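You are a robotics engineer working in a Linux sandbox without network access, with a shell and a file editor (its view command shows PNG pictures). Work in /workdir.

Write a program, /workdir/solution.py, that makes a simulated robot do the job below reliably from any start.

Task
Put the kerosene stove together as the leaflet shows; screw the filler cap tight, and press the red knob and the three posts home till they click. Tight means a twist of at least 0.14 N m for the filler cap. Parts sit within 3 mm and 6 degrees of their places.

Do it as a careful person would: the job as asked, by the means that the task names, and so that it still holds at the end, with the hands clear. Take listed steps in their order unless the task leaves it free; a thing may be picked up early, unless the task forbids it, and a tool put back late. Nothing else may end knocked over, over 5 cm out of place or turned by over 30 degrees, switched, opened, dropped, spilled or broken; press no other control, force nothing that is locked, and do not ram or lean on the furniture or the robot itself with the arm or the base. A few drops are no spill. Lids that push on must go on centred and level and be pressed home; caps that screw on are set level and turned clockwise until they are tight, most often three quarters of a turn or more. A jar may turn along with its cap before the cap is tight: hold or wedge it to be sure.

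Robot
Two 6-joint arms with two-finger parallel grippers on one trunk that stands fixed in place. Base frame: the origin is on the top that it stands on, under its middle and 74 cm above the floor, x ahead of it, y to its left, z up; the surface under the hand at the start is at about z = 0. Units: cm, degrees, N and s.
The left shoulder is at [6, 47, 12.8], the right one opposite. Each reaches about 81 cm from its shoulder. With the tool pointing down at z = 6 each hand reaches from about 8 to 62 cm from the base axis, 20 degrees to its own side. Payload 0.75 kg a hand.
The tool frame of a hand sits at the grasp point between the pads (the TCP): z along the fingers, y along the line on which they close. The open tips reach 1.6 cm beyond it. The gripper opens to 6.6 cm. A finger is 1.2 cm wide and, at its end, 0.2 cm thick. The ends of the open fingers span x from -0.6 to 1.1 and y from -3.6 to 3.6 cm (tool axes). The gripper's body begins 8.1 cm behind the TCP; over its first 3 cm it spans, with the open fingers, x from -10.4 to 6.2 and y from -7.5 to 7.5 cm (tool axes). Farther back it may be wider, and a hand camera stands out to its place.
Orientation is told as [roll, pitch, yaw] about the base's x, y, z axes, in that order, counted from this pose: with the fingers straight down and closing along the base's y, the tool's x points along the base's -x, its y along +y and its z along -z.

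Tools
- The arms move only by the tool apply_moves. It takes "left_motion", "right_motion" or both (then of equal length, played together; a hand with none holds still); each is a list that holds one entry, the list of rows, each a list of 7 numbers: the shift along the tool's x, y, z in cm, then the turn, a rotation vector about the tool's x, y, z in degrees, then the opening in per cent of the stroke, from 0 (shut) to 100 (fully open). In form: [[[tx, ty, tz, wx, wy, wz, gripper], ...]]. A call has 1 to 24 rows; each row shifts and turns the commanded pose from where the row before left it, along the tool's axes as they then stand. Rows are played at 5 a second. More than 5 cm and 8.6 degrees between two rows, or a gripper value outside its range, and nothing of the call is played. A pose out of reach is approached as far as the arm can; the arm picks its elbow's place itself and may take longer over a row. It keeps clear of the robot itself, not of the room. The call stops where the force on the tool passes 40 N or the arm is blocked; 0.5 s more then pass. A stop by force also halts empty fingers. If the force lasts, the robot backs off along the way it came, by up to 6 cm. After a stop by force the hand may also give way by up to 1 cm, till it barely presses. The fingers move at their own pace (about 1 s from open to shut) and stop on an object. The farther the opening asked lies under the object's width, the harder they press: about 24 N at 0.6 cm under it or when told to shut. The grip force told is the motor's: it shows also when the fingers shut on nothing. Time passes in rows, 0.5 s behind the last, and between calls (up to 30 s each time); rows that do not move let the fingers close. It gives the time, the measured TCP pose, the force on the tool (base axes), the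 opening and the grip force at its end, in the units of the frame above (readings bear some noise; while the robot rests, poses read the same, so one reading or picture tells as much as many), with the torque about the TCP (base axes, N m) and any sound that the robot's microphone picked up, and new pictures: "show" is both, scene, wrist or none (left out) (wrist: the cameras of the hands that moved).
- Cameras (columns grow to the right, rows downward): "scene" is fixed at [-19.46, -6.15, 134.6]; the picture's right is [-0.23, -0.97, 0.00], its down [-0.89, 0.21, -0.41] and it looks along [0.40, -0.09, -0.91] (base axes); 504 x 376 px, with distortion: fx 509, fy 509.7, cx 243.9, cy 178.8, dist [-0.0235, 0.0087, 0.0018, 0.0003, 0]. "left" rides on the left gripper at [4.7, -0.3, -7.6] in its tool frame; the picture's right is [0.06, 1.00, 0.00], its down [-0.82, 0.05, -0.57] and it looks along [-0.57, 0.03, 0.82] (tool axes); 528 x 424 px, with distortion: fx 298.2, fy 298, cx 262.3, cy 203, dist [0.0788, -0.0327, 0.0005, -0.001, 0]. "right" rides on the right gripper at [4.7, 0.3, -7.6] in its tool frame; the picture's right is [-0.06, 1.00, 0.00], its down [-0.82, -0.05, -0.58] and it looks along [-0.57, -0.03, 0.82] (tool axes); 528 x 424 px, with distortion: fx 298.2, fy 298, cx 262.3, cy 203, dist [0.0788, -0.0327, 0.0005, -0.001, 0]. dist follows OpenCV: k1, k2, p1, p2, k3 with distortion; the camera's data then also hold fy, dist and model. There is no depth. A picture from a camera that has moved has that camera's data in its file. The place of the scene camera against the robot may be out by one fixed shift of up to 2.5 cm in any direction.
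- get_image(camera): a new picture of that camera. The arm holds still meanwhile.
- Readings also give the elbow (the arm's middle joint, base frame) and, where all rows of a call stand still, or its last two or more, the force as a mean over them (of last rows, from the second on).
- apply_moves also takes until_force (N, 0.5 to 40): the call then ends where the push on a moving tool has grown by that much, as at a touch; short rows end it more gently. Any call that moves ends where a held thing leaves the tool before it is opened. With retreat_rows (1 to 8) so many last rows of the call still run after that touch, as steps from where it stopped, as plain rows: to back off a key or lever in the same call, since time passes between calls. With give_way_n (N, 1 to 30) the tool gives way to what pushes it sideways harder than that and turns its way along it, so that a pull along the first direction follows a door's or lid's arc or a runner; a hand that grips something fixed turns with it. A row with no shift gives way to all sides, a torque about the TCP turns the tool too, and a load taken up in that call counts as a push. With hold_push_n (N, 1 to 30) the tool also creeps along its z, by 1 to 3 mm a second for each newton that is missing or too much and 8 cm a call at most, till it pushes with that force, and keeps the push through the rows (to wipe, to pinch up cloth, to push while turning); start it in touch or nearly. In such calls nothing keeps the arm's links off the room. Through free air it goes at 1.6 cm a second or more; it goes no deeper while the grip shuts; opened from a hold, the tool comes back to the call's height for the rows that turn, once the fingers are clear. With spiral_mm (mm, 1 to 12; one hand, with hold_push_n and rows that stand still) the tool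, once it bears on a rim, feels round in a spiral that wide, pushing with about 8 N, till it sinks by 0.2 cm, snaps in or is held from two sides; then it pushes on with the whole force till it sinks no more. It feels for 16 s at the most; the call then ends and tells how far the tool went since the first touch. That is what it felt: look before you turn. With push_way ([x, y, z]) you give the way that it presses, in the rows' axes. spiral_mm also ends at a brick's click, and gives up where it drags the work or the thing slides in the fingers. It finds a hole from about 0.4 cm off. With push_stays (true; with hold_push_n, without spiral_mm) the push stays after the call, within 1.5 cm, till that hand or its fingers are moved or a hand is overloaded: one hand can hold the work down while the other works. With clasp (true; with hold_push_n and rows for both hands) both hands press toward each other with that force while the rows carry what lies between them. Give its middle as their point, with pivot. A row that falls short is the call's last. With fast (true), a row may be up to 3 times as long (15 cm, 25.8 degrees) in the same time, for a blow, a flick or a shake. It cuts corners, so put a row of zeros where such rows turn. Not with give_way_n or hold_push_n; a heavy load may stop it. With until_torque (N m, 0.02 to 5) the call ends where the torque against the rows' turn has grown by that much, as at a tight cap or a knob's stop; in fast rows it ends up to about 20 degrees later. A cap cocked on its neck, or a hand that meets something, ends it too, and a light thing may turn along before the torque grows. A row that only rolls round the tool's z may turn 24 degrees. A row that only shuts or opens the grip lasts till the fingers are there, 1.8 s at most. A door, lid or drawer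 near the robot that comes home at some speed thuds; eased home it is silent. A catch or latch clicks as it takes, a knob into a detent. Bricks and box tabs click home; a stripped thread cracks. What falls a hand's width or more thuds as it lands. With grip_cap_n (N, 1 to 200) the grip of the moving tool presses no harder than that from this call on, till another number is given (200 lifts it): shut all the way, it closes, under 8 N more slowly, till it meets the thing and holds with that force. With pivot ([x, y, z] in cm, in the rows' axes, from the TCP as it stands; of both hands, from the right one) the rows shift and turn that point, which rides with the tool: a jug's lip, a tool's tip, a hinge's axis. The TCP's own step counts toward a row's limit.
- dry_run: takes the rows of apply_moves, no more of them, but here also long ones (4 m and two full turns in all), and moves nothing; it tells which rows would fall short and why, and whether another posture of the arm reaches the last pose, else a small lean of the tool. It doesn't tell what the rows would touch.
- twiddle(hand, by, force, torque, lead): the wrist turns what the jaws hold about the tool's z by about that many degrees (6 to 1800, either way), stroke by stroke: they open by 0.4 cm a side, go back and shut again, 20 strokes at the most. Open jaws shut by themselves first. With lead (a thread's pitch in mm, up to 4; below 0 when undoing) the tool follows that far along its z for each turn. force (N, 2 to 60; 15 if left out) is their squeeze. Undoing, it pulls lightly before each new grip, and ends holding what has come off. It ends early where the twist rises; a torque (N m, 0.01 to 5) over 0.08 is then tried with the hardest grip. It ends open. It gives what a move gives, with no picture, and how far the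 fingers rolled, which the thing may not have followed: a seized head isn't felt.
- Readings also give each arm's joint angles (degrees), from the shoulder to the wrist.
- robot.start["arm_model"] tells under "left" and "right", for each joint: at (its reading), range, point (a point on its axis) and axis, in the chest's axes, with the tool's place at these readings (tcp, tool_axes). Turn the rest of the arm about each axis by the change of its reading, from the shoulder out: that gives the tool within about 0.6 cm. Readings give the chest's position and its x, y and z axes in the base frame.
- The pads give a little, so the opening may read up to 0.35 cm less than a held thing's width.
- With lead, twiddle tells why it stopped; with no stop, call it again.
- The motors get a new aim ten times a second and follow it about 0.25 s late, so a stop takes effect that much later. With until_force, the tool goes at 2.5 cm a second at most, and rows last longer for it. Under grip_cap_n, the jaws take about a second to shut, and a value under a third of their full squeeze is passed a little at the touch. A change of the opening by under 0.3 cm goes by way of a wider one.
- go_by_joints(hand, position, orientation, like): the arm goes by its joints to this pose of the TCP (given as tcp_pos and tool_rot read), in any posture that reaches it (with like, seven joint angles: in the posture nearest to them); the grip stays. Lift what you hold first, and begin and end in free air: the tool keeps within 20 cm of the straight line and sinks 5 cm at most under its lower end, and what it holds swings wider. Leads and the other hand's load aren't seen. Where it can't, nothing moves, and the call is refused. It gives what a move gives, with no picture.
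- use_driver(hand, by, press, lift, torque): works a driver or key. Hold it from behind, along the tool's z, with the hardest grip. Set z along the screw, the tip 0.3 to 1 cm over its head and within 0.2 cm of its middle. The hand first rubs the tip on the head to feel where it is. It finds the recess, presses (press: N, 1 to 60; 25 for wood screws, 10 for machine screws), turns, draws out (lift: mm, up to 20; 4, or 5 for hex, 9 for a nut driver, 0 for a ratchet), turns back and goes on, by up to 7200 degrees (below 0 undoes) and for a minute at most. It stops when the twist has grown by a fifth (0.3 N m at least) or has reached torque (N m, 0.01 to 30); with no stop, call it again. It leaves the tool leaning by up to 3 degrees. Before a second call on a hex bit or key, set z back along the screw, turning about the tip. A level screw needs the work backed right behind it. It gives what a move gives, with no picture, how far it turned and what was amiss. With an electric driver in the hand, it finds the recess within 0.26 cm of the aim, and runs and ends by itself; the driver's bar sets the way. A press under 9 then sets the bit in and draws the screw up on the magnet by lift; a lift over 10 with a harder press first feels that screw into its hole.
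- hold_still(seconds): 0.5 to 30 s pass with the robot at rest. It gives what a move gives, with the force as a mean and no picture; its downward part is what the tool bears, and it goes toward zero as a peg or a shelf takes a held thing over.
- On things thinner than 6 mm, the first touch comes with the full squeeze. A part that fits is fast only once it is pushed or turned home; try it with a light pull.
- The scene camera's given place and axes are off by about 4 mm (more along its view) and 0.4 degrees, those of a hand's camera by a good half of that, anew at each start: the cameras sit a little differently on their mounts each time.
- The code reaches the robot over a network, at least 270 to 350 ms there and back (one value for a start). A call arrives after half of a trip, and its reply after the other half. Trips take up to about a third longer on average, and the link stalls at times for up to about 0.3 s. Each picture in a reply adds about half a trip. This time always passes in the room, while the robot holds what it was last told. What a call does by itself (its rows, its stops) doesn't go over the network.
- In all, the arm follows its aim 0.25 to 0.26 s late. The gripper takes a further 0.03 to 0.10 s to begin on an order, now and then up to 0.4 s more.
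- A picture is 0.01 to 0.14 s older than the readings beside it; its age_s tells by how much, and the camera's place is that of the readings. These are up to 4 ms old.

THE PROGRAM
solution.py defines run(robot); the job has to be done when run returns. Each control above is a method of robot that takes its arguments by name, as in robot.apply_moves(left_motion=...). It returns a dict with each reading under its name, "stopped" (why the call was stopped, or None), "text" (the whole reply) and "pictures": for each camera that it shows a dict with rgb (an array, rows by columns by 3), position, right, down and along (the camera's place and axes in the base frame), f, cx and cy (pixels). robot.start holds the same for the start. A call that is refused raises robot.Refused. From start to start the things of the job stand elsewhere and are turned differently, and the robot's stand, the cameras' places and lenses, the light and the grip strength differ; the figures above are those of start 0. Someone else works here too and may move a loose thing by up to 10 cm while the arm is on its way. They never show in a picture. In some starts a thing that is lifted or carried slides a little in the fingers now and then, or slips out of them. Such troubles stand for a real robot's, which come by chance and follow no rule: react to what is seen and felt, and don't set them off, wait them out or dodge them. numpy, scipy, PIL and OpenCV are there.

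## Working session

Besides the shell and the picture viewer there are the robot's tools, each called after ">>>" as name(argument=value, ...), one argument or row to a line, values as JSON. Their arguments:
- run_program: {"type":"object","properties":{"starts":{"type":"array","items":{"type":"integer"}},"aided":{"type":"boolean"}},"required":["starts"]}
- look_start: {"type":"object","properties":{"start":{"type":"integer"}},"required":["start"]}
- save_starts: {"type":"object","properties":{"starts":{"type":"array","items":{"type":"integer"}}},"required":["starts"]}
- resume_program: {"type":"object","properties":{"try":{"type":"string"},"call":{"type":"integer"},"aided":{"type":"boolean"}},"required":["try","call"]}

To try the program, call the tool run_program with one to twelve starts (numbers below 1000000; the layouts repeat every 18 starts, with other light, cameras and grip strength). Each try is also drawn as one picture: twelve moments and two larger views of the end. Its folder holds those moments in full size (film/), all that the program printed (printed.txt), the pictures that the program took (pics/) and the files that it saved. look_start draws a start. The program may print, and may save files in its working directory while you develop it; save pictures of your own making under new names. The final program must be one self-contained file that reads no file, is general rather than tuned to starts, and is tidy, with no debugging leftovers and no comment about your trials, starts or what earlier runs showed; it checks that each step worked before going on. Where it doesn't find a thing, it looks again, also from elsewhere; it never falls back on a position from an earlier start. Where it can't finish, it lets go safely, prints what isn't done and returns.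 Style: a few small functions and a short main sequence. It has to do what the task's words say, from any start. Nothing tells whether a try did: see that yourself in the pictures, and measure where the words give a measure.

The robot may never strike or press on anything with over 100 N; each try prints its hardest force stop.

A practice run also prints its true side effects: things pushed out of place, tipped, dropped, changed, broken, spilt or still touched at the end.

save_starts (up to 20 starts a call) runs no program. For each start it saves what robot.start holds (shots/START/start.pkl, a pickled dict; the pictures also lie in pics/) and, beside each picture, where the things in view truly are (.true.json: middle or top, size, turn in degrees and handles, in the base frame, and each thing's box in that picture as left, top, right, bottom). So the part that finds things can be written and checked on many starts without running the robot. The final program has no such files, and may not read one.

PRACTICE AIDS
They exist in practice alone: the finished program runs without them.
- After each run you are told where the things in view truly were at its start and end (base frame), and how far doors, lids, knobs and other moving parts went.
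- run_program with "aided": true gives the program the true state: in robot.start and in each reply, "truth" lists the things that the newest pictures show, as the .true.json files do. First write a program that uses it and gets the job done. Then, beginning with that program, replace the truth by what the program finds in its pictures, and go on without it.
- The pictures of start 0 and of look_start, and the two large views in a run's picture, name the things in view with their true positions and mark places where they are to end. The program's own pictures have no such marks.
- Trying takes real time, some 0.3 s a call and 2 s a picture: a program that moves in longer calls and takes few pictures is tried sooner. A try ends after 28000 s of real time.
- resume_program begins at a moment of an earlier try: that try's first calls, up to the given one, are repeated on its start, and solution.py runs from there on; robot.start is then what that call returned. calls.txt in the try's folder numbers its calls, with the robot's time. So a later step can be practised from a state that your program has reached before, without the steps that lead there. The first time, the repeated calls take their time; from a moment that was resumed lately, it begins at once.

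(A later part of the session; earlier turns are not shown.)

```bash
cd /workdir && cat src/d_arm.py src/e_parts.py
```

```text
# ---------------------------------------------------------------- arms

JOINTS = [0, 1, 3, 4, 5, 6]
FRICTION = np.array([0.27, 0.45, 0.52, 0.18, 0.2, 0.25])   # how far each joint trails its command
YIELD = 0.115                                              # how far a joint gives to 1 N at a lever of 1 cm a degree
STROKE = 6.59
LEAN_BACK, STRETCH = -50, 22    # limits of the shoulder, since no camera sees behind the elbow, and of the elbow


class Arm:
    """One arm: its joints, where its tool and camera truly are, and moves that allow for sag and friction."""

    def __init__(self, robot, side):
        self.robot, self.side = robot, side
        model, chest = robot.start["arm_model"][side], np.array(robot.start["chest position"])
        self.zero, self.limits, points, axes = (np.array(model[k], float)[JOINTS] for k in ("at", "range", "point", "axis"))
        self.limits[1:3, 0] = LEAN_BACK, STRETCH
        self.points, self.axes = points + chest, axes / norm(axes, axis=1, keepdims=True)
        self.twists = np.array([np.r_[np.c_[np.cross(np.eye(3), a), np.cross(p, a)], np.zeros((1, 4))]
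                                for p, a in zip(self.points, self.axes)])
        self.home = pose(*(model["tcp"] + chest))
        self.home[:3, :3] = Rotation.from_matrix(np.transpose(model["tool_axes"])).as_matrix()
        self.errors = np.zeros(12)      # of the joints' zeros, then of the hand's mount
        self.base = np.eye(4)           # brings what this arm sees into line with the other
        self.sag = np.array([0, 0.7, 0.55, 0, 0.05, 0])
        self.opening, self.heard = STROKE, ""
        self.load, self.held = None, None   # the part in the fingers, and its pose in the tool frame
        self.read(robot.start)
        view = View(robot.start["pictures"][side])
        self.camera_mount, self.tool_mount = inv(self.reading) @ view.pose, np.eye(4)
        self.find_fingers(view)
        self.command, self.adrift, self.calibrated = self.reading, True, False

    def links(self, q):
        angles = np.radians(q - self.zero)[:, None, None]
        turns = np.eye(4) + np.sin(angles) * self.twists + (1 - np.cos(angles)) * self.twists @ self.twists
        return list(accumulate(turns, np.matmul))

    def forward(self, q):
        return self.links(q)[-1] @ self.home

    def slopes(self, q):
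        """How the tool shifts and turns with each joint."""
        links = self.links(q)
        axes = np.array([link[:3, :3] @ axis for link, axis in zip(links, self.axes)])
        levers = (links[-1] @ self.home)[:3, 3] - [apply(link, point) for link, point in zip(links, self.points)]
        return np.c_[np.radians(np.cross(axes, levers)), axes].T

    def inverse(self, T, q):
        for _ in range(25):
            now, slopes = self.forward(q), self.slopes(q)
            miss = np.r_[T[:3, 3] - now[:3, 3], now[:3, :3] @ between(now, T)[3:]]
            if abs(miss).max() < 1e-3:
                return q
            step = np.linalg.solve(slopes.T @ slopes + 1e-5 * np.eye(6), slopes.T @ miss)
            q = q + step * min(1, 40 / abs(step).max())
        raise OutOfReach("a pose is out of reach")

    def hand(self, q, errors=None):
        errors = self.errors if errors is None else errors
        return self.base @ self.forward(q + errors[:6]) @ pose(*errors[6:])

    def tool(self, q=None):
        return self.hand(self.q if q is None else q) @ self.tool_mount

    def solve(self, tool, near=None):
        """The joint readings at which the fingers truly are at this pose."""
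        T = inv(self.base) @ tool @ inv(pose(*self.errors[6:]) @ self.tool_mount)
        if near is None:
            x, y, _ = apply(T, (0, 0, -20)) - self.points[1]
            q = self.inverse(T, np.array([self.axes[0, 2] * np.degrees(np.arctan2(y, x)), 10, 80, 0, 80, 0]))
            q[5] = (q[5] + 180) % 360 - 180
        else:
            q = self.inverse(T, near + self.errors[:6])
        q = q - self.errors[:6]
        if (q < self.limits[:, 0] + 2).any() or (q > self.limits[:, 1] - 2).any():
            raise OutOfReach("a pose is beyond a joint's range")
        return q

    def read(self, reply):
        self.reply, self.width = reply, reply[self.side + "_width"]
        self.reading = pose(*reply[self.side + "_tcp_pos"]) @ DOWN
        self.reading[:3, :3] = Rotation.from_euler("xyz", reply[self.side + "_tool_rot"], degrees=True).as_matrix() @ DOWN[:3, :3]
        self.q = np.array(reply[self.side + "_joint angles"], float)[JOINTS]
        with suppress(OutOfReach):
            self.q = self.inverse(self.reading, self.q)

    def find_fingers(self, view):
        """Measures where the fingers are against the camera."""
        guess = view.pose @ inv(self.camera_mount)
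        self.tool_mount = inv(guess) @ refit([view], finger_edges(self.width), guess, [0.3] * 6, reaches=(6, 4, 3, 2, 1, 1)).pose

    def look(self):
        self.play([], show="wrist")
        view = View(self.reply["pictures"][self.side])
        view.q, view.pose = self.q, self.hand(self.q) @ self.camera_mount
        view.mask_fingers(self.tool(), self.width)
        return view

    def settle(self):
        """Sets the command anew, in free air, after the robot has changed it by itself."""
        self.command, self.adrift = self.forward(self.q - self.sag), False
        angles = Rotation.from_matrix((self.command @ DOWN)[:3, :3]).as_euler("xyz", degrees=True)
        self.read(self.robot.go_by_joints(hand=self.side, position=self.command[:3, 3].tolist(), orientation=angles.tolist()))

    def allows(self, path):
        """Whether the robot can follow a path without meeting itself."""
        poses = [self.command] + [self.forward(q - self.sag) for q in path[::-(len(path) // 24 + 1)][::-1]]
        rows = [[*between(a, b).tolist(), 100] for a, b in zip(poses, poses[1:])]
        return "short" not in self.robot.dry_run(**{self.side + "_motion": [rows]})["text"]

    def send(self, rows, **options):
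        """Plays rows at the present opening. Returns whether they ran to their end."""
        for first in range(0, len(rows), 24):
            batch = np.round(rows[first:first + 24], 5).tolist()
            motion = {self.side + "_motion": [[[*row, 100 * self.opening / STROKE] for row in batch]]}
            self.read(self.robot.apply_moves(**motion, **options))
            self.heard += str(self.reply.get("heard", ""))
            whole = not self.reply["stopped"] and "short by" not in self.reply["text"]
            self.command = reduce(np.matmul, [pose(*row) for row in batch], self.command) if whole else self.reading
            self.adrift |= not whole
            if self.load and not self.holds(self.load):
                part, self.load = self.load, None
                part.lost = part.slim()
                raise Trouble(f"the {part.name} has left the fingers")
            if not whole:
                return False
        return True

    def play(self, path, opening=None, rest=1, push=0.0, **options):
        """Leads the joints through a list of angles, a row for each, bearing down with so many newtons."""
        self.opening = self.opening if opening is None else min(opening, STROKE)
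        command, rows = self.command, []
        for before, q in zip([self.q, *path], path):
            lead = FRICTION * np.clip((q - before) * len(path) / 0.12, -1, 1) - push * YIELD * self.slopes(q)[2]
            aim = self.forward(q - self.sag + lead)
            for left in range(int(max(norm(between(command, aim).reshape(2, 3), axis=1) / (4.9, 8.5))), -1, -1):
                rows.append(between(command, aim) / (left + 1))
                command = command @ pose(*rows[-1])
        if not self.send(rows + [np.zeros(6)] * rest, **options):
            raise Trouble("the arm was stopped")
        note_play(self, rows, path)

    def straight(self, goal, pace=2.0, q=None):
        """The joint angles along the straight way to a pose, so many cm apart."""
        path = [self.q if q is None else q]
        start = self.tool(path[0])
        way = between(start, goal)
        rows = int(max(norm(way[:3]) / pace, norm(way[3:]) / 6)) + 1
        for row in range(1, rows + 1):
            path.append(self.solve(start @ pose(*way * row / rows), path[-1]))
        return path[1:]

    def line(self, goal, pace=2.0, **options):
        self.play(self.straight(goal, pace), **options)

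    def press(self, force):
        """Shifts the command till the motors bear straight down with so many newtons."""
        excess = np.subtract(self.reply[self.side + "_force"], (0, 0, force))
        aim = self.forward(self.inverse(self.command, self.q) + YIELD * excess @ self.slopes(self.q)[:3])
        self.send([between(self.command, aim), *np.zeros((2, 6))])
        note("press", force, self.reply[self.side + "_force"], self.tool()[:3, 3])

    def grip(self, opening):
        """Shuts the fingers as the arm stands, or takes the strain off the arm and opens them."""
        self.play([self.q] if opening else [], opening, rest=5)

    def holds(self, part):
        return max(part.width - 0.5, 0.07) < self.width < part.width + 0.5

    def load_pose(self):
        return self.tool() @ self.held

    def learn_sag(self, goal):
        self.sag = self.sag + 0.35 * np.clip(self.q - goal, -1.5, 1.5)


# ---------------------------------------------------------------- parts

@dataclass(eq=False)
class Part:
    name: str
    shape: Shape
    seat: np.ndarray = None     # its place, in the tank's frame
    depth: float = 0.0          # from the first touch down to the seat
    width: float = 0.0          # between the fingers
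    level: float = 0.0          # of the pads' middle, above the part's foot
    offset: float = 0.0         # of the grip from the part's axis
    phase: float = 0.0          # the turn from the part's y axis to the line on which the fingers close
    symmetry: int = 0           # the least turn that leaves it the same; 0 where it is round
    clicks: bool = False
    bearer: "Part" = None       # what it lies on, where it lies loosely
    hole: np.ndarray = None     # its place in the rack
    pose: np.ndarray = None     # where it was last seen, or would come down if it slipped
    lost: bool = True           # whether it has to be looked for
    placed: bool = False        # whether it stands on the stove
    shift: tuple = (0, 0)       # of a loose part from the tank's axis
    turned: float = 0.0         # how far it has been screwed on
    failures: int = 0

    def rest(self):
        """Where it stands on the stove, in the tank's frame."""
        return pose(*self.shift) @ self.seat

    def slim(self):
        """Whether the fingers span the whole of it. Such a part can come to lie on its side."""
        return self.shape.size()[0] < self.width / 2 + 0.1


def all_parts(tank):
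    """The parts in the leaflet's order."""
    plate = Part("plate", PLATE, pose(z=8.6), 1.5, 4.1, 1.5, phase=30, symmetry=60, bearer=tank)
    narrow = Part("narrow sleeve", sleeve(2.39, 2.12, 7.2), pose(z=8.88), 1.75, 4.8, 6.8, bearer=plate)
    return [Part("knob", KNOB, *around(7.9, [SPINDLE_ANGLE], 5.35), 1.05, 2.6, 1.25, clicks=True),
            Part("cap", CAP, *around(7.9, [NECK_ANGLE], 5.8), 0.45, 2.8, 1.25),
            *(Part("tube", TUBE, seat, 1.8, 1.2, 3.7, hole=hole)
              for seat, hole in zip(around(3.4, WICK_ANGLES, 5.0), TUBE_HOLES)),
            plate,
            Part("shield", sleeve(6.06, 5.85, 6), pose(z=8.88), 0.45, 0.2, 5.3, offset=5.93, bearer=plate),
            Part("wide sleeve", sleeve(4.61, 4.31, 7.2), pose(z=8.88), 0.35, 0.3, 6.5, offset=4.46, bearer=plate),
            narrow,
            Part("spreader", SPREADER, pose(z=15.45), 0.65, 1.6, 2.05, bearer=narrow),
            *(Part("post", POST, seat, 1.2, 1.2, 11.1, clicks=True, hole=hole)
              for seat, hole in zip(around(8.1, (60, 300, 180), 5.0), POST_HOLES)),
            Part("ring", RING, pose(z=17.15), 1.15, 5.2, 1.5, offset=6.75, phase=-90, symmetry=120)]


class Job:
    """What is known of the table, and the arms that work on it."""

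    def __init__(self, robot):
        self.right, self.left = Arm(robot, "right"), Arm(robot, "left")
        self.tank, self.rack = Part("tank", TANK, symmetry=360), Part("rack", RACK)
        self.parts = all_parts(self.tank)
        self.fence, self.far, self.side = np.zeros((0, 3)), 0, 0
        self.area = None    # two corners of the ground that the parts took up at first

    def stove(self, *without):
        return sum((part.shape.at(part.rest()) for part in self.parts if part.placed and part not in without), TANK)

    def waiting(self, without=None):
        """The parts that are neither on the stove nor in a hand."""
        return [part for part in self.parts if not part.placed and part not in (without, self.right.load, self.left.load)]

    def full_rack(self, without=None):
        return sum((part.shape.at(part.hole) for part in self.waiting(without) if part.hole is not None), RACK)

    def shapes(self, without=None):
        """The shape of each thing that stands on the table by itself."""
        loose = {part: part.shape for part in self.waiting(without) if part.hole is None}
        return {self.tank: self.stove(without), self.rack: self.full_rack(without), **loose}

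    def things(self, without=None):
        """Shape and pose of all whose place is known."""
        return [(shape, thing.pose) for thing, shape in self.shapes(without).items() if not thing.lost]

    def obstacles(self, without=None):
        body = copies(ARM_BASE, [pose(*arm.points[0, :2]) for arm in (self.right, self.left)]) + rod(5, 0, 40)
        seen = [apply(thing.pose, shape.surface()) for thing, shape in self.shapes(without).items() if thing.pose is not None]
        return np.vstack([self.fence, body.surface(), *seen])

    def fence_in(self):
        """Keeps the hands over the ground that the parts take up: walls and the leaflet stand beyond it."""
        points = np.vstack([apply(T, shape.surface()) for shape, T in self.things()])
        self.area = self.area or (points.min(0) - (9, 2, 0), points.max(0) + (3, 4, 0))
        self.far, self.side = max(self.far, points[:, 0].max() + 3), min(self.side, points[:, 1].min() - 2)
        self.fence = np.array([(self.far + 0.2 * z, y, z) for y in range(-75, 40, 4) for z in range(2, 28, 4)]
                              + [(x, self.side, z) for x in range(0, 65, 4) for z in range(2, 45, 4)])
```

```bash
cd /workdir && cat src/f_plan.py src/h_handle.py
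```

```text
# ---------------------------------------------------------------- planning

PAD = pose(0.27, 0, 0.8)    # the middle of the pads, in the tool frame
PARKED = np.array([0, -3, 83, 0, 100, 0])


def clearance(arm, q, width, obstacles):
    """How far the arm is from the obstacles, and the gripper's body from the table."""
    tool, links = arm.tool(q), arm.links(q)
    local = apply(inv(tool), obstacles)
    local = local[norm(local, axis=1) < 26]
    gaps = [body_gap(local, width), 2.5 * finger_gap(local, width), apply(tool, [(6.4, 0, -7.2), (-10.4, 0, -8.1)])[:, 2]]
    elbow, wrist = apply(links[2], arm.points[2]), apply(links[4], arm.points[4])
    for a, b in (((arm.points[1] + elbow) / 2, elbow), (elbow, wrist), (wrist, apply(tool, (0, 0, -13)))):
        along = np.clip((obstacles - a) @ (b - a) / norm(b - a) ** 2, 0, 1)
        gaps.append(norm(obstacles - a - np.outer(along, b - a), axis=1) - 3.5)
    return min(np.min(gap, initial=9) for gap in gaps)


def leeway(arm, q, obstacles):
    """How far the arm and what it holds are from the obstacles."""
    gap = clearance(arm, q, arm.opening, obstacles)
    if not arm.load:
        return gap
    radius, top = arm.load.shape.size()
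    local = apply(inv(arm.tool(q) @ arm.held), obstacles)
    return min(gap, np.maximum(norm(local[:, :2], axis=1) - radius, abs(local[:, 2] - top / 2) - top / 2).min())


def strain(arm, tool, width, obstacles, headroom=4):
    """How awkward it is to work at a pose and above it: near things, stretched, folded or twisted."""
    try:
        q = arm.solve(tool)
        elbow = min(q[2], arm.solve(raised(tool, headroom), q)[2])
    except OutOfReach:
        return np.inf
    gap = clearance(arm, q, width, obstacles)
    room = norm(apply(tool, (-1, 0, -8.5))[:2] - arm.points[0, :2])
    bends = np.maximum([(60 - elbow) / 20, (q[2] - 145) / 10, (35 - q[4]) / 15, (abs(q[5]) - 130) / 25, (19 - room) / 1.5], 0)
    return np.inf if gap < 0 else 12 * np.exp(-gap / 0.9) + bends @ bends + abs(q[5]) / 200


def gape(part):
    return min(part.width + 1.8, STROKE)


def grips(part):
    """Poses of the tool in the part's frame, with what each one's lean costs. A post's foot has to stay in sight."""
    for lean, flip in product(range(-32, 41, 8), (0, 180) if part.offset else (0,)):
        level = min(part.level, 2.3 / np.sin(np.radians(max(lean, 1)))) if part.name == "post" else part.level
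        at = pose(rz=part.phase) @ pose(0, part.offset, level, rz=flip)
        yield at @ pose(ry=-lean) @ DOWN @ inv(PAD), ((lean - 8) / (20 if lean > 0 else 12)) ** 2


def righting_grips(part):
    """The same for a part that lies on its side or is upside down. The fingertips have to stay above the table."""
    radius, top = part.shape.size()
    level = np.clip(top - 1.2, 1.2, 6.7) if lies(part.pose) else top - 1.2
    for lean, flip in product(range(-30, 31, 10), (0, 180)):
        at = pose(z=level, ry=-tilt(part.pose) - lean)
        yield at @ DOWN @ pose(z=min(radius - 1.1, 0), rz=flip) @ inv(PAD), ((lean + 10) / 20) ** 2


def headroom(job, part):
    """The height over its seat at which a part is brought in."""
    return max(job.stove().size()[1] + 1.5 - part.seat[2, 3], part.depth + 3)


def turns(job, arm, part, place, grip, width):
    """The poses of a part that look the same at a place, each with its cost, those first that are easy to reach and see."""
    obstacles, stove, options = job.obstacles(part), job.stove().at(job.tank.pose), []
    on_stove = norm((job.tank.pose - place)[:2, 3]) < 9
    for angle in (0,) if lies(place) else range(0, 360, part.symmetry or 15):
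        T = place @ pose(rz=angle)
        tool, inward = T @ grip, (job.tank.pose - T)[:2, 3]
        hidden = part.width < 3 and stove.hides(apply(T, [(0, 0, part.depth + 0.2)]), apply(tool, arm.camera_mount[:3, 3]))[0]
        behind = max(inward @ tool[:2, 0], 0) * on_stove
        options.append((strain(arm, tool, width, obstacles, headroom(job, part) if on_stove else 4) + 3 * hidden + 0.15 * behind, T))
    return sorted(options, key=lambda option: option[0])


def grip_options(job, arm, part, goal):
    """The ways to take a part from where it is to a goal, the easiest first: cost, grip and the part's pose."""
    options = []
    for grip, cost in grips(part) if stands(part.pose) else righting_grips(part):
        takes = turns(job, arm, part, part.pose, grip, gape(part))[:4]
        if takes[0][0] < np.inf:
            put = turns(job, arm, part, goal, grip, part.width + 0.7)[0][0]
            options += [(cost + take + put, grip, start) for take, start in takes if take + put < np.inf]
    return sorted(options, key=lambda option: option[0])


def in_rows(path, pace=1.0):
    """Cuts a way through joint angles into steps of even length, a row for each."""
    rows = np.r_[0, np.cumsum(norm(np.diff(path, axis=0) / (4.5, 4.5, 6, 8, 7, 8), axis=1))] / pace
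    even = np.linspace(0, rows[-1], int(rows[-1]) + 3)[1:]
    return list(np.transpose([np.interp(even, rows, angles) for angles in np.transpose(path)]))


def high_way(arm, goal, lift):
    """The way on which the shoulder lifts the arm by so many degrees over what stands between."""
    way = np.linspace(0, 1, 201)
    path = arm.q + np.outer(1 - np.cos(np.pi * np.clip(1.25 * way - 0.125, 0, 1)), goal - arm.q) / 2
    path[:, 1] = np.maximum(path[:, 1] - lift * np.minimum(np.minimum(way, 1 - way) / 0.25, 1), LEAN_BACK)
    return in_rows(path)


def low_way(arm, goal, obstacles):
    """The way on which a load goes gently, level and no higher than it has to, so that it would not fall far."""
    def level(q, z):
        return arm.solve(upright(arm.tool(q) @ arm.held, z) @ inv(arm.held), q)

    def least_lift(q):
        gaps = np.array([leeway(arm, q, obstacles - (0, 0, lift)) for lift in range(0, 20, 2)])
        return 2 * np.argmax(gaps > min(2, gaps.max() - 0.5))
    steps, ends = np.linspace(arm.q, goal, 25), [(arm.tool(q) @ arm.held)[2, 3] for q in (arm.q, goal)]
    needs = [ends[0], *(min(ends) + least_lift(level(q, min(ends))) for q in steps), ends[1]]
    heights = np.minimum(np.maximum.accumulate(needs), np.maximum.accumulate(needs[::-1])[::-1])
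    return in_rows([arm.q, *map(level, steps, heights[1:]), goal], 0.6)


def routes(job, arm, goal):
    """Clear ways to a goal of the joints, the best first."""
    obstacles, options = job.obstacles(), []
    ways = [(lift / 30, high_way(arm, goal, lift)) for lift in range(0, 43, 6)]
    if arm.load and stands(arm.load_pose()) and tilt(arm.tool(goal) @ arm.held) < 5:
        with suppress(OutOfReach):
            ways.append((-np.inf, low_way(arm, goal, obstacles)))
    for cost, path in ways:
        gaps = np.array([leeway(arm, q, obstacles) for q in path])
        if gaps.min() > min(gaps[0] - 0.01, gaps[-1] - 0.01, 0.3):
            low = sum(max(20 - arm.tool(q)[2, 3], 0) for q in path) * (not arm.load)
            options.append((cost + np.exp(-gaps).sum() + low / 30, path))
    return [path for _, path in sorted(options, key=lambda option: option[0])]


def travel(job, arm, goal, beyond=()):
    """Goes to a goal of the joints, if the robot can get there and go on through the angles beyond."""
    if arm.adrift:
        arm.settle()
    for path in routes(job, arm, goal)[:3] if clearance(arm, goal, arm.opening, job.obstacles()) > 0 else ():
        if arm.allows(path + list(beyond)):
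            arm.play(path)
            arm.learn_sag(goal)
            return True
    return False


def go(job, arm, goal):
    if not travel(job, arm, goal):
        raise Trouble("there is no clear way")


# ---------------------------------------------------------------- picking

def backed_off(tool, distance):
    way = np.array([0, 0, 1]) - tool[:3, 2]
    return pose(*distance * way / norm(way)) @ tool


def sight_rack(job, view):
    """Measures the rack. Its pattern repeats, so places farther off are tried too."""
    near, far = (search([view], job.full_rack(), job.rack.pose, radius, (-4, 0, 4)) for radius in (2, 10))
    found = far if evidence(far) > 1.25 * evidence(near) and far.score > near.score else near
    note("rack", found.score, found.points, between(job.rack.pose, found.pose), "far", far.score)
    job.rack.lost = found.score < CLEAR
    if job.rack.lost:
        raise Trouble("the rack is not where it was")
    job.rack.pose = upright(found.pose, 0)
    return found.pose


def sight_in_rack(job, view, part):
    """Measures a tube or a post in its hole. It may lean there."""
    rack = sight_rack(job, view)
    guess = rack @ part.hole @ pose(rz=heading(part.pose) - heading(rack))
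    spread, others = (0.05, 0.05, 0.03, 1.5, 1.5, 0.1), [(job.full_rack(part), rack)]
    found = fit([view], part.shape, guess, spread, others)
    if found.score < CLEAR:
        leaning = [guess @ pose(0, 0, 0, *angles) for angles in grid(10, 2)]
        starts = likeliest([view], part.shape, leaning, np.zeros((1, 3)), others, 0.5)[:6]
        found = max([found, *(fit([view], part.shape, start, spread, others) for start in starts)], key=score_of)
    return found


def sight_loose(job, view, part):
    """Measures a part that stands or lies by itself. On the stove, it may also sit high or askew."""
    aloft = stands(part.pose) and part.pose[2, 3] > 1
    radius, spread = (0.7, (0.5, 0.5, 0.3, 2, 2, 3)) if aloft else (2.5, AT_REST)
    angles = (-8, -4, 0, 4, 8) if part.symmetry or lies(part.pose) else (0,)
    guess = search([view], part.shape, part.pose, radius, angles, job.things(part), spread).pose
    return refit([view], part.shape, guess, spread, job.things(part), pivot=part.shape.footing(guess))


def sight(job, arm, part):
    """Measures a part from close by."""
    view = arm.look()
    found = sight_loose(job, view, part) if part.hole is None else sight_in_rack(job, view, part)
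    note("found", found.score, found.points, between(part.pose, found.pose))
    note_view(f"pre {part.name} {found.score:.2f}", view, (part.shape, found.pose), *job.things(part)[:2])
    moved, part.lost = norm((found.pose - part.pose)[:3, 3]), found.score < CLEAR
    part.pose, part.hole = (part.pose, None) if part.lost else (found.pose, part.hole)
    if part.lost or moved > 2:
        raise Trouble(f"the {part.name} is not where it was")


def approach(job, arm, part, options):
    """Goes near a part for the first grip that leaves the robot room, passing over some after failures. Returns that grip, if any."""
    first = 2 * max(part.failures - 1, 0)
    for _, grip, start in options[first:] + options[:first]:
        with suppress(OutOfReach):
            goal, inward = arm.solve(backed_off(start @ grip, 6)), arm.points[0, :2] - start[:2, 3]
            note("grasp", part.name, "cost", _, "lean", 180 - tilt(grip), "heading", heading(start), start[:3, 3])
            if travel(job, arm, goal, beyond=arm.straight(pose(*inward / norm(inward), -0.3) @ start @ grip, 3, goal)):
                part.pose = start
                return grip
    return None


def grasp(job, arm, part, options):
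    """Takes a part and lifts it. Returns whether it was in reach."""
    grip = approach(job, arm, part, options)
    if grip is None:
        return False
    sight(job, arm, part)
    tool = part.pose @ grip
    arm.line(backed_off(tool, 3), opening=gape(part), until_force=14)
    arm.learn_sag(arm.solve(backed_off(tool, 3), arm.q))
    arm.line(tool, pace=1, until_force=14)
    note("at grip", between(tool, arm.tool()))
    arm.grip(0)
    note("closed", arm.width, arm.reply[arm.side + "_grip_force"], "off", between(tool, arm.tool()))
    if not arm.holds(part):
        part.hole = part.hole if tilt(part.pose) < 5 else None
        arm.grip(gape(part))
        raise Trouble(f"the fingers missed the {part.name}")
    held = inv(arm.tool()) @ part.pose
    arm.load, arm.held = part, pose(y=-(held @ grip @ PAD)[1, 3]) @ held
    arm.line(raised(arm.tool(), 4), pace=1)
    return True


def measure_load(arm, view, others=()):
    """Finds from a picture how the part sits in the fingers, also after it has slid down or swung."""
    part, guess, pad = arm.load, arm.load_pose(), upright(arm.tool() @ PAD)
    view = view.unmasked() if part.slim() else view
    shape, slide = (HELD_POST, 3) if part.name == "post" else (part.shape, 1.3)
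    axis, loose = ((0, 0, 0.25), (0.1, 0.05, 1, 1, 2, 3)) if part.offset else ((0, 1, 0), (0.3, 0.05, 1, 1, 15, 1.5))
    swung = [pad @ pose(0, 0, 0, *np.multiply(axis, angle)) @ inv(pad) @ guess for angle in range(-16, 17, 2)]
    starts = likeliest([view], shape, swung, np.outer(np.arange(-1, slide, 0.1), (0, 0, -1)), others, 0.25)
    kept = fit([view], shape, guess, (0.15, 0.05, 0.2, 1, 3, 2), others, guess, inv(guess) @ pad, (6, 4, 3, 2, 1.5, 1, 1))
    slid = max((fit([view], shape, guess, loose, others, start, inv(guess) @ pad) for start in starts[:8]),
               key=lambda found: found.score - norm(between(pad, found.pose @ inv(guess) @ pad) / (15, 50, 30, 450, 400, 450)))
    found = slid if slid.score > kept.score + 0.06 else kept
    note("load", found.score, found.points, between(pad, found.pose @ inv(guess) @ pad), "kept", kept.score, "slid", slid.score)
    arm.held = inv(arm.tool()) @ found.pose


def release(arm):
    """Opens the fingers, and draws them up and back to where the camera sees the part."""
    part, tool = arm.load, arm.tool()
    part.pose, arm.load = arm.load_pose(), None
    arm.grip(part.width + 0.7)
    arm.line(raised(arm.tool(), 3.2))
    arm.line(backed_off(tool, 7), opening=STROKE)


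def set_down(job, arm, place):
    """Lowers the held part till something bears it, and lets go."""
    place = turns(job, arm, arm.load, place, inv(arm.held), gape(arm.load))[0][1]
    go(job, arm, arm.solve(raised(place, 4) @ inv(arm.held)))
    arm.load.pose, arm.load.hole = place, None
    measure_load(arm, arm.look())
    arm.line(raised(place, 0.8) @ inv(arm.held))
    for height in np.arange(0.3, -1.3, -0.3):
        arm.line(raised(place, height) @ inv(arm.held))
        note("set down", height, arm.load_pose()[2, 3], arm.reply[arm.side + "_force"])
        if arm.reply[arm.side + "_force"][2] > 5:
            break
    part = arm.load
    release(arm)
    part.pose = pose(*(part.pose - place)[:2, 3]) @ place


def free_spots(job, part, arm):
    """Places on the table with room for a part, those first that this arm and the right arm reach best."""
    spots, obstacles = TABLE[::4, ::4].reshape(-1, 3), job.obstacles(part)
    room = np.array([norm(obstacles[:, :2] - spot[:2], axis=1).min() for spot in spots]) - part.shape.size()[0]
    reach = [norm(spots[:, :2] - hand.points[0, :2], axis=1) for hand in (job.right, arm)]
    cost = np.maximum(reach[0] - 45, 0) ** 2 + np.maximum(reach[1] - 50, 0) ** 2 + 15 * np.maximum(9 - room, 0) ** 2
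    return [pose(*spots[i]) for i in np.argsort(cost) if room[i] > 3 and 15 < spots[i, 0] < 52 and -60 < spots[i, 1] < 20]


def put_down(job, arm):
    """Puts what the hand holds, if anything, on a free spot, the way up that it is."""
    for spot in free_spots(job, arm.load, arm)[:40:4] if arm.load else ():
        with suppress(Trouble):
            if arm.load:
                up = arm.load.shape.footing(arm.load_pose())
                set_down(job, arm, spot @ pose(rz=heading(arm.load_pose() @ up)) @ inv(up))


def park(job, arm):
    put_down(job, arm)
    go(job, arm, PARKED)


def move(job, arm, part, places, limit=np.inf):
    """Puts a part on that of some places to which an arm can best bring it, under a cost. Returns whether there was one."""
    plans = [([option for option in grip_options(job, arm, part, place) if option[0] < limit], place) for place in places]
    for options, place in sorted((plan for plan in plans if plan[0]), key=lambda plan: plan[0][0][0]):
        note("place", place[:3, 3], options[0][0])
        if grasp(job, arm, part, options):
            set_down(job, arm, place)
            return True
    return False


def pass_over(job, part):
    """The left arm puts a part, the way up that it is, where the right arm can take it."""
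    go(job, job.right, PARKED)
    if not job.left.calibrated:
        calibrate(job, job.left, job.rack)
    rests = [pose(rz=angle) @ inv(part.shape.footing(part.pose)) for angle in (range(0, 360, 60) if lies(part.pose) else [0])]
    move(job, job.left, part, [spot @ rest for spot in free_spots(job, part, job.left)[:12:3] for rest in rests])
    go(job, job.left, PARKED)


def stand_up(job, part):
    """Stands up a part that has fallen over, by quarter turns. A short one goes on the tank, which leaves the gripper room."""
    arm, spots = job.right, free_spots(job, part, job.right)[:24:3]
    on_tank = [job.tank.pose @ place for place in around(8.1, (270, 210, 0, 90), 5)]
    places = on_tank if part.shape.size()[1] < 6 else spots
    if not lies(part.pose):
        move(job, arm, part, [place @ part.shape.on_side(angle) for place in on_tank for angle in range(0, 360, 45)], 20)
    if lies(part.pose) and not move(job, arm, part, places, 12):
        grip, _ = next(righting_grips(part))
        beds = [spot @ part.shape.on_side(angle) for spot in spots for angle in range(0, 360, 45)]
        move(job, arm, part, sorted(beds, key=lambda bed: turns(job, arm, part, bed, grip, gape(part))[0][0])[:6])
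        move(job, arm, part, places)
    if not stands(part.pose):
        raise Trouble(f"the {part.name} lies where the fingers cannot take it")


def fetch(job, part):
    """Gets a part into the right hand."""
    seat = job.tank.pose @ part.seat
    if part.hole is not None:
        part.pose = job.rack.pose @ part.hole
    elif norm(part.pose[:2, 3] - job.right.points[0, :2]) > 58:
        if not any(cost < 7 for cost, _, _ in grip_options(job, job.right, part, seat)):
            pass_over(job, part)
    if not stands(part.pose):
        stand_up(job, part)
    if not grasp(job, job.right, part, grip_options(job, job.right, part, seat)):
        raise Trouble(f"the {part.name} is out of reach")
```

```bash
cd /workdir && cat src/g_find.py src/z_notes.py build.py
```

```text
# ---------------------------------------------------------------- finding things

CLEAR, SURE = 0.27, 0.42    # the least score of a fit that is believed, and of one that needs no second thought
FREE = (1.5, 1.5, 1.5, 4, 4, 4)
LOOKOUTS = ([(waist, -3, 83, 0, 121, 0) for waist in (-20, 0, 20, 40, 60, 80)]
            + [(waist, 23, 52, 0, 111, 0) for waist in (75, 60, 45, 20, -10)])
STANDPOINTS = [(30, -40, -10, 0), (27, 10, -15, -15), (30, 30, 20, 15), (26, 0, 0, 10),
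               (27, 80, 0, -18), (26, 60, 25, 0), (26, -30, 25, 0), (27, -75, 5, 18)]
TABLE = np.stack(np.meshgrid(np.arange(6, 62, 0.5), np.arange(-76, 36, 0.5), [0], indexing="ij"), -1)[:, :, 0]


def camera_at(arm, target, distance, azimuth, lean, roll=0.0):
    """The tool's pose from which the camera sees a point, just beyond the fingertips. Azimuth 0 leans to the shoulder."""
    x, y = np.subtract(target[:2], arm.points[0, :2])
    T = pose(*target, rz=np.degrees(np.arctan2(y, x)) + azimuth) @ pose(ry=-lean) @ pose(rx=roll) @ DOWN
    return T @ pose(*(distance * np.array([0.42, 0, -0.91]) - (4.7, 0, -7.6)))


def adjust(arm, thing, sightings):
    """Finds the arm's errors, and the pose of a thing, that best explain the sightings. Returns what is left over."""
    scale = np.r_[[1.5] * 6, [0.3] * 3, [2.0] * 3, 3, 3, 10]
    floor = np.diag(np.square([0.03, 0.03, 0.05, 0.12, 0.12, 0.12]))
    roots = [np.linalg.cholesky(inv(inv(weight + 1e-3 * np.eye(6)) + floor)).T for _, _, weight in sightings]

    def place(x):
        return thing.pose @ pose(x[12], x[13], rz=x[14])

    def misses(y):
        x = y * scale
        seen = [root @ between(arm.hand(q, x[:12]) @ arm.camera_mount @ T, place(x)) for (q, T, _), root in zip(sightings, roots)]
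        return np.r_[np.ravel(seen), y]
    found = least_squares(misses, np.r_[arm.errors, 0, 0, 0] / scale, loss="soft_l1", f_scale=2)
    arm.errors, thing.pose = found.x[:12] * scale[:12], place(found.x * scale)
    note("adjust", arm.errors, thing.pose[:2, 3], heading(thing.pose), "rms", np.sqrt(np.mean(found.fun[:-15] ** 2)))
    return np.sqrt(np.mean(found.fun[:-15] ** 2))


def calibrate(job, arm, thing):
    """Looks at a thing from several sides to learn how far the arm truly is from its readings, and which way the thing faces."""
    shape, known, sightings, misses = job.shapes()[thing], thing.pose, [], 0
    for standpoint in STANDPOINTS:
        with suppress(Trouble):
            go(job, arm, arm.solve(camera_at(arm, apply(thing.pose, (0, 0, 5)), *standpoint)))
            view = arm.look()
            found = search([view], shape, thing.pose, 6 if len(sightings) < 2 else 3, (-6, -2, 2, 6), spread=FREE)
            found = fit([view], shape, found.pose, FREE, reaches=(10, 8, 6, 4, 3, 2, 1.5, 1, 1))
            found = max((fit([view], shape, found.pose @ turn, FREE) for turn in around(0, range(0, 360, 60))), key=score_of)
            note_view(f"cal {found.score:.2f}", view, (shape, found.pose))
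            if found.score > 0.4:
                thing.pose = thing.pose if sightings else upright(found.pose, 0)
                sightings.append((view.q, inv(view.pose) @ found.pose, found.weight))
                misses = adjust(arm, thing, sightings)
    if misses > 1.5 or len(sightings) < (6 if arm is job.right else 2):
        arm.errors, thing.pose, thing.lost = np.zeros(12), known, True
        raise Trouble(f"the {thing.name} has moved or was not seen clearly")
    if arm is job.left:
        arm.base, thing.pose = known @ inv(thing.pose), known
    arm.calibrated = True


def chart(views, shape, z=0.0):
    """How well the edges in the views bear out a shape at each spot of the table."""
    def score(tile):
        middle = tile.mean((0, 1))
        seeing = [view for view in views if view.share(tile[::9, ::9]) > 0]
        return support(seeing, shape, raised(pose(*middle), z), (tile - middle).reshape(-1, 3), pitch=1).reshape(tile.shape[:2])
    return np.block([[score(tile) for tile in np.split(strip, 8, axis=1)] for strip in np.split(TABLE, 4)])


def tint_chart(views, shape, rest, ground):
    """How far the axis of a slim shape stands out by its hue, where it rests on each spot of the ground."""
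    axis = ground[:, :, None] + apply(rest, np.outer(np.linspace(0.05, 0.95, 9), (0, 0, shape.size()[1])))
    tint, count = np.sum([(view.tints[v, u] * shown, shown) for view in views for v, u, shown in [view.lookup(view.pixels(axis))]], 0)
    return (tint / (count + 0.7)).mean(-1)


def peaks(scores, count):
    """The row and column of the best spots of a chart."""
    for _ in range(count):
        best = np.unravel_index(np.argmax(scores), scores.shape)
        scores = np.where(norm(TABLE - TABLE[best], axis=2) < 2.5, -1, scores)
        yield best


def best_spot(scores):
    return pose(*TABLE[next(peaks(scores, 1))])


def best_fit(views, shape, guesses, radius=0.5, turns=(0,), others=(), spread=AT_REST):
    """The best fit near any of the guesses, each in the three views that show most of it."""
    best, least = None, 0.085
    for guess in guesses:
        seeing = sorted(views, key=lambda view: -view.share(apply(guess, shape.surface())))[:3]
        found, up = search(seeing, shape, guess, radius, turns, others, spread), shape.footing(guess)
        merit = found.score * support(views, shape, found.pose, np.zeros((1, 3)), others)[0]
        note("   fit", found.score, round(float(merit), 3), (found.pose @ up)[:3, 3], round(heading(found.pose @ up)), lies(guess))
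        if merit > least:
            best, least = upright(found.pose @ up, (guess @ up)[2, 3]) @ inv(up), merit
    return best


def redness(views, points, percentile=50):
    """The ratio of red to green that the views show at some points."""
    colours = np.vstack([(0, 0, 0), *(view.rgb[v, u][shown] for view in views for v, u, shown in [view.lookup(view.pixels(points))])])
    return np.percentile((colours[:, 0] + 10) / (colours[:, 1] + 10), percentile)


def candidates(views, part, things, charts, rests, ground):
    """The likeliest poses on the charts of some rests, with bare wood round them, where nothing else is known to stand."""
    scores, (radius, top), wood = np.max(charts, 0), part.shape.size(), redness(views, TABLE[20:70:4, 30:170:4])
    for other, T in things:
        scores[norm((TABLE - T[:3, 3])[..., :2], axis=2) < min(other.size()[0], 9) + 0.8 * radius] = -1
    guesses = []
    for spot in peaks(scores, 3 if radius > 6 else 10):
        T = pose(*ground[spot]) @ rests[np.argmax([scores[spot] for scores in charts])]
        red = redness(views, apply(T, grid(0.9, 0.3) + (0, 0, top)), 90) > 1.3 * wood
        if redness(views, ground[spot] + rod(radius + 2, 0, 0).surface()) > 0.9 * wood and red == (part.name == "knob"):
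            guesses.append(T)
    return guesses[:5]


def find(job, views, part, shape):
    """Searches the whole table for a part that stands upright."""
    bases = [(ARM_BASE, pose(*arm.points[0])) for arm in (job.right, job.left)]
    guesses = candidates(views, part, job.things(part) + bases, [chart(views, shape)], [np.eye(4)], TABLE)
    return best_fit(views, shape, guesses, turns=range(0, part.symmetry or 1, 5), others=job.things(part))


def find_rack(job, views):
    """Searches for the pattern in which the tubes and posts stand."""
    parts = [part for part in job.waiting() if part.hole is not None]
    if not parts:
        return None
    charts, options = {name: chart(views, shape, 0.5) for name, shape in {part.name: part.shape for part in parts}.items()}, []
    for angle in range(0, 360, 3):
        steps = [np.rint(-2 * (pose(rz=angle) @ part.hole)[:2, 3]).astype(int) for part in parts]
        scores = sum(np.roll(charts[part.name], step, axis=(0, 1)) for part, step in zip(parts, steps))
        options.append((scores.max(), best_spot(scores) @ pose(rz=angle)))
    options.sort(key=lambda option: -option[0])
    return best_fit(views, job.full_rack(), [T for _, T in options[:4]])


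def look_round(job, arm, offset):
    """Pictures of the whole table, from the lookouts shifted by some joint angles."""
    views = []
    for angles in LOOKOUTS:
        if travel(job, arm, np.add(angles, offset)):
            views.append(arm.look())
            if arm.load:
                views[-1].mask_shape(arm.load.shape, arm.load_pose())
    return views


def calibrate_on_tank(job, arm, views):
    sightings = (best_fit([view], TANK, [best_spot(chart([view], TANK))], 1, range(0, 360, 5), spread=FREE)
                 for view in sorted(views, key=lambda view: -view.share(grid(12, 2) + (33, -22, 5))))
    job.tank.pose = next((T for T in sightings if T is not None), None)
    if job.tank.pose is None:
        raise Trouble("the tank was not found")
    calibrate(job, arm, job.tank)
    for view in views:
        view.pose = arm.hand(view.q) @ arm.camera_mount


def locate_all(job, views):
    """Checks each thing where it was, then searches for the others, the largest first."""
    shapes = job.shapes()
    for thing, shape in shapes.items():
        found = None if thing.pose is None else best_fit(views, shape, [thing.pose], 1.5, (-4, 0, 4))
        thing.pose, thing.lost = thing.pose if found is None else found, found is None
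    for thing, shape in sorted(shapes.items(), key=lambda item: -item[1].size()[0]):
        if thing.lost:
            found = find_rack(job, views) if thing is job.rack else find(job, views, thing, shape)
            thing.pose, thing.lost = thing.pose if found is None else found, found is None
        note("survey", thing.name, None if thing.lost else (thing.pose[:2, 3], round(heading(thing.pose))))


def survey(job):
    """Looks over the table, and again from elsewhere if a thing is missing. The first time, it calibrates the arm."""
    arm, views = job.right, []
    for offset in ((0, 0, 0, 0, 0, 0), (10, 0, 0, 0, -8, 0)):
        views += look_round(job, arm, offset)
        if not arm.calibrated:
            calibrate_on_tank(job, arm, views)
        locate_all(job, views)
        if not any(thing.lost for thing in job.shapes()):
            break
    note_views(views, *job.things())
    if not job.tank.lost:
        job.fence_in()
    return views


def fallen_candidates(job, views, part, near):
    """Where a slim part may stand or lie after a fall near a point, on the table or on the rack's board."""
    ground = TABLE + within(apply(inv(job.rack.pose), TABLE), CORNERS[0], CORNERS[2])[..., None] * (0, 0, CORNERS[0][2])
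    rests = [np.eye(4)] + [part.shape.on_side(angle) for angle in np.arange(0, 180, min(70 / part.shape.size()[1], 15))]
    odds = within(TABLE, *job.area) / (1 + (norm(TABLE - near, axis=2) / 60) ** 2)
    things = [thing for thing in job.things(part) if thing[1] is not job.rack.pose]
    things += [(other.shape, job.rack.pose @ other.hole) for other in job.waiting(part) if other.hole is not None]
    return candidates(views, part, things, [odds * tint_chart(views, part.shape, rest, ground) for rest in rests], rests, ground)


def examine(job, part, foot):
    """Looks at a spot from several sides. Returns the fit of a slim part that stands or lies there, if there is one."""
    arm, shape, top, others, views = job.right, part.shape, part.shape.size()[1], job.things(part), []
    for standpoint in ((24, 0, 0), (24, -60, 20), (24, 60, 20), (24, 0, 25), (30, -25, 45), (30, 25, 45)):
        with suppress(Trouble):
            if len(views) < 4:
                go(job, arm, arm.solve(camera_at(arm, foot[:3, 3], *standpoint)))
                views.append(arm.look())
    guesses = [foot, foot @ shape.on_side(0), foot @ shape.on_side(180)] if views else []
    found = best_fit(views, shape, guesses, 2, np.linspace(-180, 180, 19) / top, others)
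    note_views(views, (shape, foot if found is None else found))
    if found is None:
        return None
    ends = (found, found @ shape.end_for_end()) if lies(found) or top < 3 else (found,)
    fits = [refit(views, shape, T, AT_REST, others, pivot=shape.footing(T)) for T in ends]
    note("ends", [(round(float(end.score), 2), end.points) for end in fits])
    return max(fits, key=lambda end: evidence(end, 0.3))


def seek_fallen(job, part):
    """Finds a slim part that has been handled, and so may have fallen over. A faint likeness counts only among the parts."""
    before, views, best = part.pose, survey(job), None
    guesses = [] if part.lost else [part.pose]
    for guess in guesses + fallen_candidates(job, views, part, before[:3, 3]) + [before]:
        found = examine(job, part, upright(guess @ part.shape.footing(guess)))
        note("examined", guess[:3, 3], lies(guess), found and (found.pose[:3, 3], round(tilt(found.pose)), found.score))
        if found and (found.score > SURE or within(found.pose[:3, 3], *job.area)):
            best = max(best or found, found, key=score_of)
            if best.score > SURE:
                break
    part.pose, part.lost = best.pose if best else before, not best


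# ---- development only
import os, pickle, time, traceback
np.set_printoptions(precision=2, suppress=True, linewidth=220)
_LOG = []; _STATE = dict(n=0, clock=0.0, file=None, calls=0)
def note(*words):
    if _STATE['file'] is None: _STATE['file'] = open('log.txt', 'w')
    print(f"[{_STATE['calls']} {_STATE['clock']:.0f}]", *[round(float(w), 2) if isinstance(w, (float, np.floating)) else w for w in words], file=_STATE['file'], flush=True)
def overlay(view, items, scale=2, others=()):
    im = (255 * (view.rgb[..., ::-1] / 255.) ** .7)
    im = cv2.resize((im * np.where(view.free, 1, .75)[..., None]).astype(np.uint8), None, fx=scale, fy=scale, interpolation=cv2.INTER_CUBIC)
    for k, (shape, T) in enumerate(items):
        uv = view.pixels(view.outline(shape, T, [*others, *[i for j, i in enumerate(items) if j != k]])[0]); uv = uv[view.lookup(uv)[2]]
        for u, v in uv: cv2.circle(im, (int(((u + .5) * scale - .5) * 16), int(((v + .5) * scale - .5) * 16)), 13, [(0, 0, 255), (255, 0, 255), (255, 255, 0), (0, 255, 255)][k % 4], -1, cv2.LINE_AA, 4)
    return np.ascontiguousarray(im[::-1, ::-1]) if view.rgb.shape[1] == 528 else im
def note_view(name, view, *items, others=()):
    os.makedirs('ov', exist_ok=True); _STATE['n'] += 1
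    im = overlay(view, items, others=others); cv2.putText(im, f"{_STATE['n']} {name}", (5, 25), 0, .9, (0, 255, 255), 2)
    cv2.imwrite(f"ov/{_STATE['n']:03d}.jpg", im, [cv2.IMWRITE_JPEG_QUALITY, 88]); note('view', _STATE['n'], name)
    _LOG.append(dict(view=name, n=_STATE['n'], call=_STATE['calls'], pose=view.pose, free=np.packbits(view.free), items=[T for _, T in items]))
def note_data(name, **data): _LOG.append(dict(data=name, call=_STATE['calls'], **data))
class Spy:
    def __init__(s, robot): s.robot, s.start, s.Refused = robot, robot.start, robot.Refused; _LOG.append(dict(start=robot.start))
    def __getattr__(s, name):
        def call(**kw):
            r = getattr(s.robot, name)(**kw); _STATE['calls'] += 1; _STATE['clock'] = r.get('clock', _STATE['clock'])
            _LOG.append(dict(call=_STATE['calls'], name=name, kw=kw, r={k: ({c: {a: b for a, b in p.items() if a != 'rgb'} for c, p in v.items()} if k == 'pictures' else v) for k, v in r.items()}))
            extra = [l for l in r['text'].split('\n') if l and not l.startswith(('clock', 'left_', 'right_', 'chest', 'right joints', 'left joints'))]
            if extra and name != 'get_image' and r['text'] != 'every row is in reach': note('  >>', name, ' | '.join(extra)[:600])
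            return r
        return call
def note_run(main, robot):
    t, c = time.time(), time.process_time()
    try: main(Spy(robot))
    except Exception: note(traceback.format_exc()); print(traceback.format_exc()[-600:])
    finally:
        note('real', time.time() - t, 'cpu', time.process_time() - c); pickle.dump(_LOG, open('log.pkl', 'wb'))
def note_play(arm, rows, path):
    if len(path): note("   play", len(rows), "miss", arm.q - path[-1], "cm", (arm.forward(arm.q) - arm.forward(path[-1]))[:3, 3], "w", arm.width, "F", arm.reply[arm.side + "_force"])
def note_views(views, *items):
    for v in views: note_view('survey', v, *items)
def note_checkpoint(job, name):
    os.makedirs('cp', exist_ok=True)
    def arm(a): return dict(vars(a), robot=None, reply={k: v for k, v in a.reply.items() if k != 'pictures'}, load=None if a.load is None else job.parts.index(a.load))
    state = {k: ([dict(vars(p), shape=None, bearer=None) for p in v] if k == 'parts' else dict(vars(v), shape=None) if isinstance(v, Part) else arm(v) if isinstance(v, Arm) else v) for k, v in vars(job).items()}
    pickle.dump(state, open(f"cp/{_STATE['calls']}.pkl", 'wb')); note('CHECKPOINT', _STATE['calls'], name)
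def restore(robot, path):
    state = pickle.load(open(path, 'rb')); job = Job.__new__(Job); vars(job).update(state)
    job.tank, job.rack = Part('tank', TANK, symmetry=360), Part('rack', RACK); job.parts = all_parts(job.tank)
    for side in ('right', 'left'):
        a = Arm.__new__(Arm); vars(a).update(state[side]); a.robot = robot; a.base = getattr(a, 'base', np.eye(4)); setattr(job, side, a)
        if a.load is not None: a.load = job.parts[a.load]
    for p, d in zip([job.tank, job.rack, *job.parts], [state['tank'], state['rack'], *state['parts']]):
        p.pose, p.hole, p.placed, p.seat, p.lost, p.turned = d['pose'], d['hole'], d.get('placed', d.get('fitted')), d['seat'], d.get('lost', d['pose'] is None), d.get('turned', 0); p.shift = d.get('shift', (0, 0))
    if 'area' not in state:
        job.area = None; job.far, job.side = state.get('far', 0), state.get('side', 0)
        if job.tank.pose is not None: job.fence_in(); job.area = job.area[0], np.maximum(job.area[1], (0, 24, 0))
    return job
def note_truth(arm, part, look=False):
    if 'truth' not in arm.robot.start: return
    if look: arm.look()
    T = arm.reply.get('truth') or []
    note('truth', [(t['name'], *t['centre'][:2], t['foot_top_z'][0], t['tilt'], t['yaw']) for t in T if 'tank' in t['name'] or (part.name in t['name'] and (part.pose is None or norm(np.subtract(t['centre'][:2], part.pose[:2, 3])) < 3))])
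import sys,glob,re
# build.py [extra files] -> solution.py with notes;  build.py final -> clean solution.py; always writes dev/lib.py
core=''.join(open(f).read() for f in sorted(glob.glob('/workdir/src/[a-y]_*.py')))
notes=open('/workdir/src/z_notes.py').read()
open('/workdir/dev/lib.py','w').write(core+notes)
if sys.argv[1:]==['final']:
    text=''.join(l for l in core.splitlines(True) if not re.match(r'\s*note(_\w+)?\(',l)).rstrip()+'\n'
    open('/workdir/solution.py','w').write(text)
elif sys.argv[1:]!=['lib']:
    text=core+notes+''.join(open(f).read() for f in sys.argv[1:])+'\n_main = run\ndef run(robot): note_run(_main, robot)\n'
    open('/workdir/solution.py','w').write(text)
```

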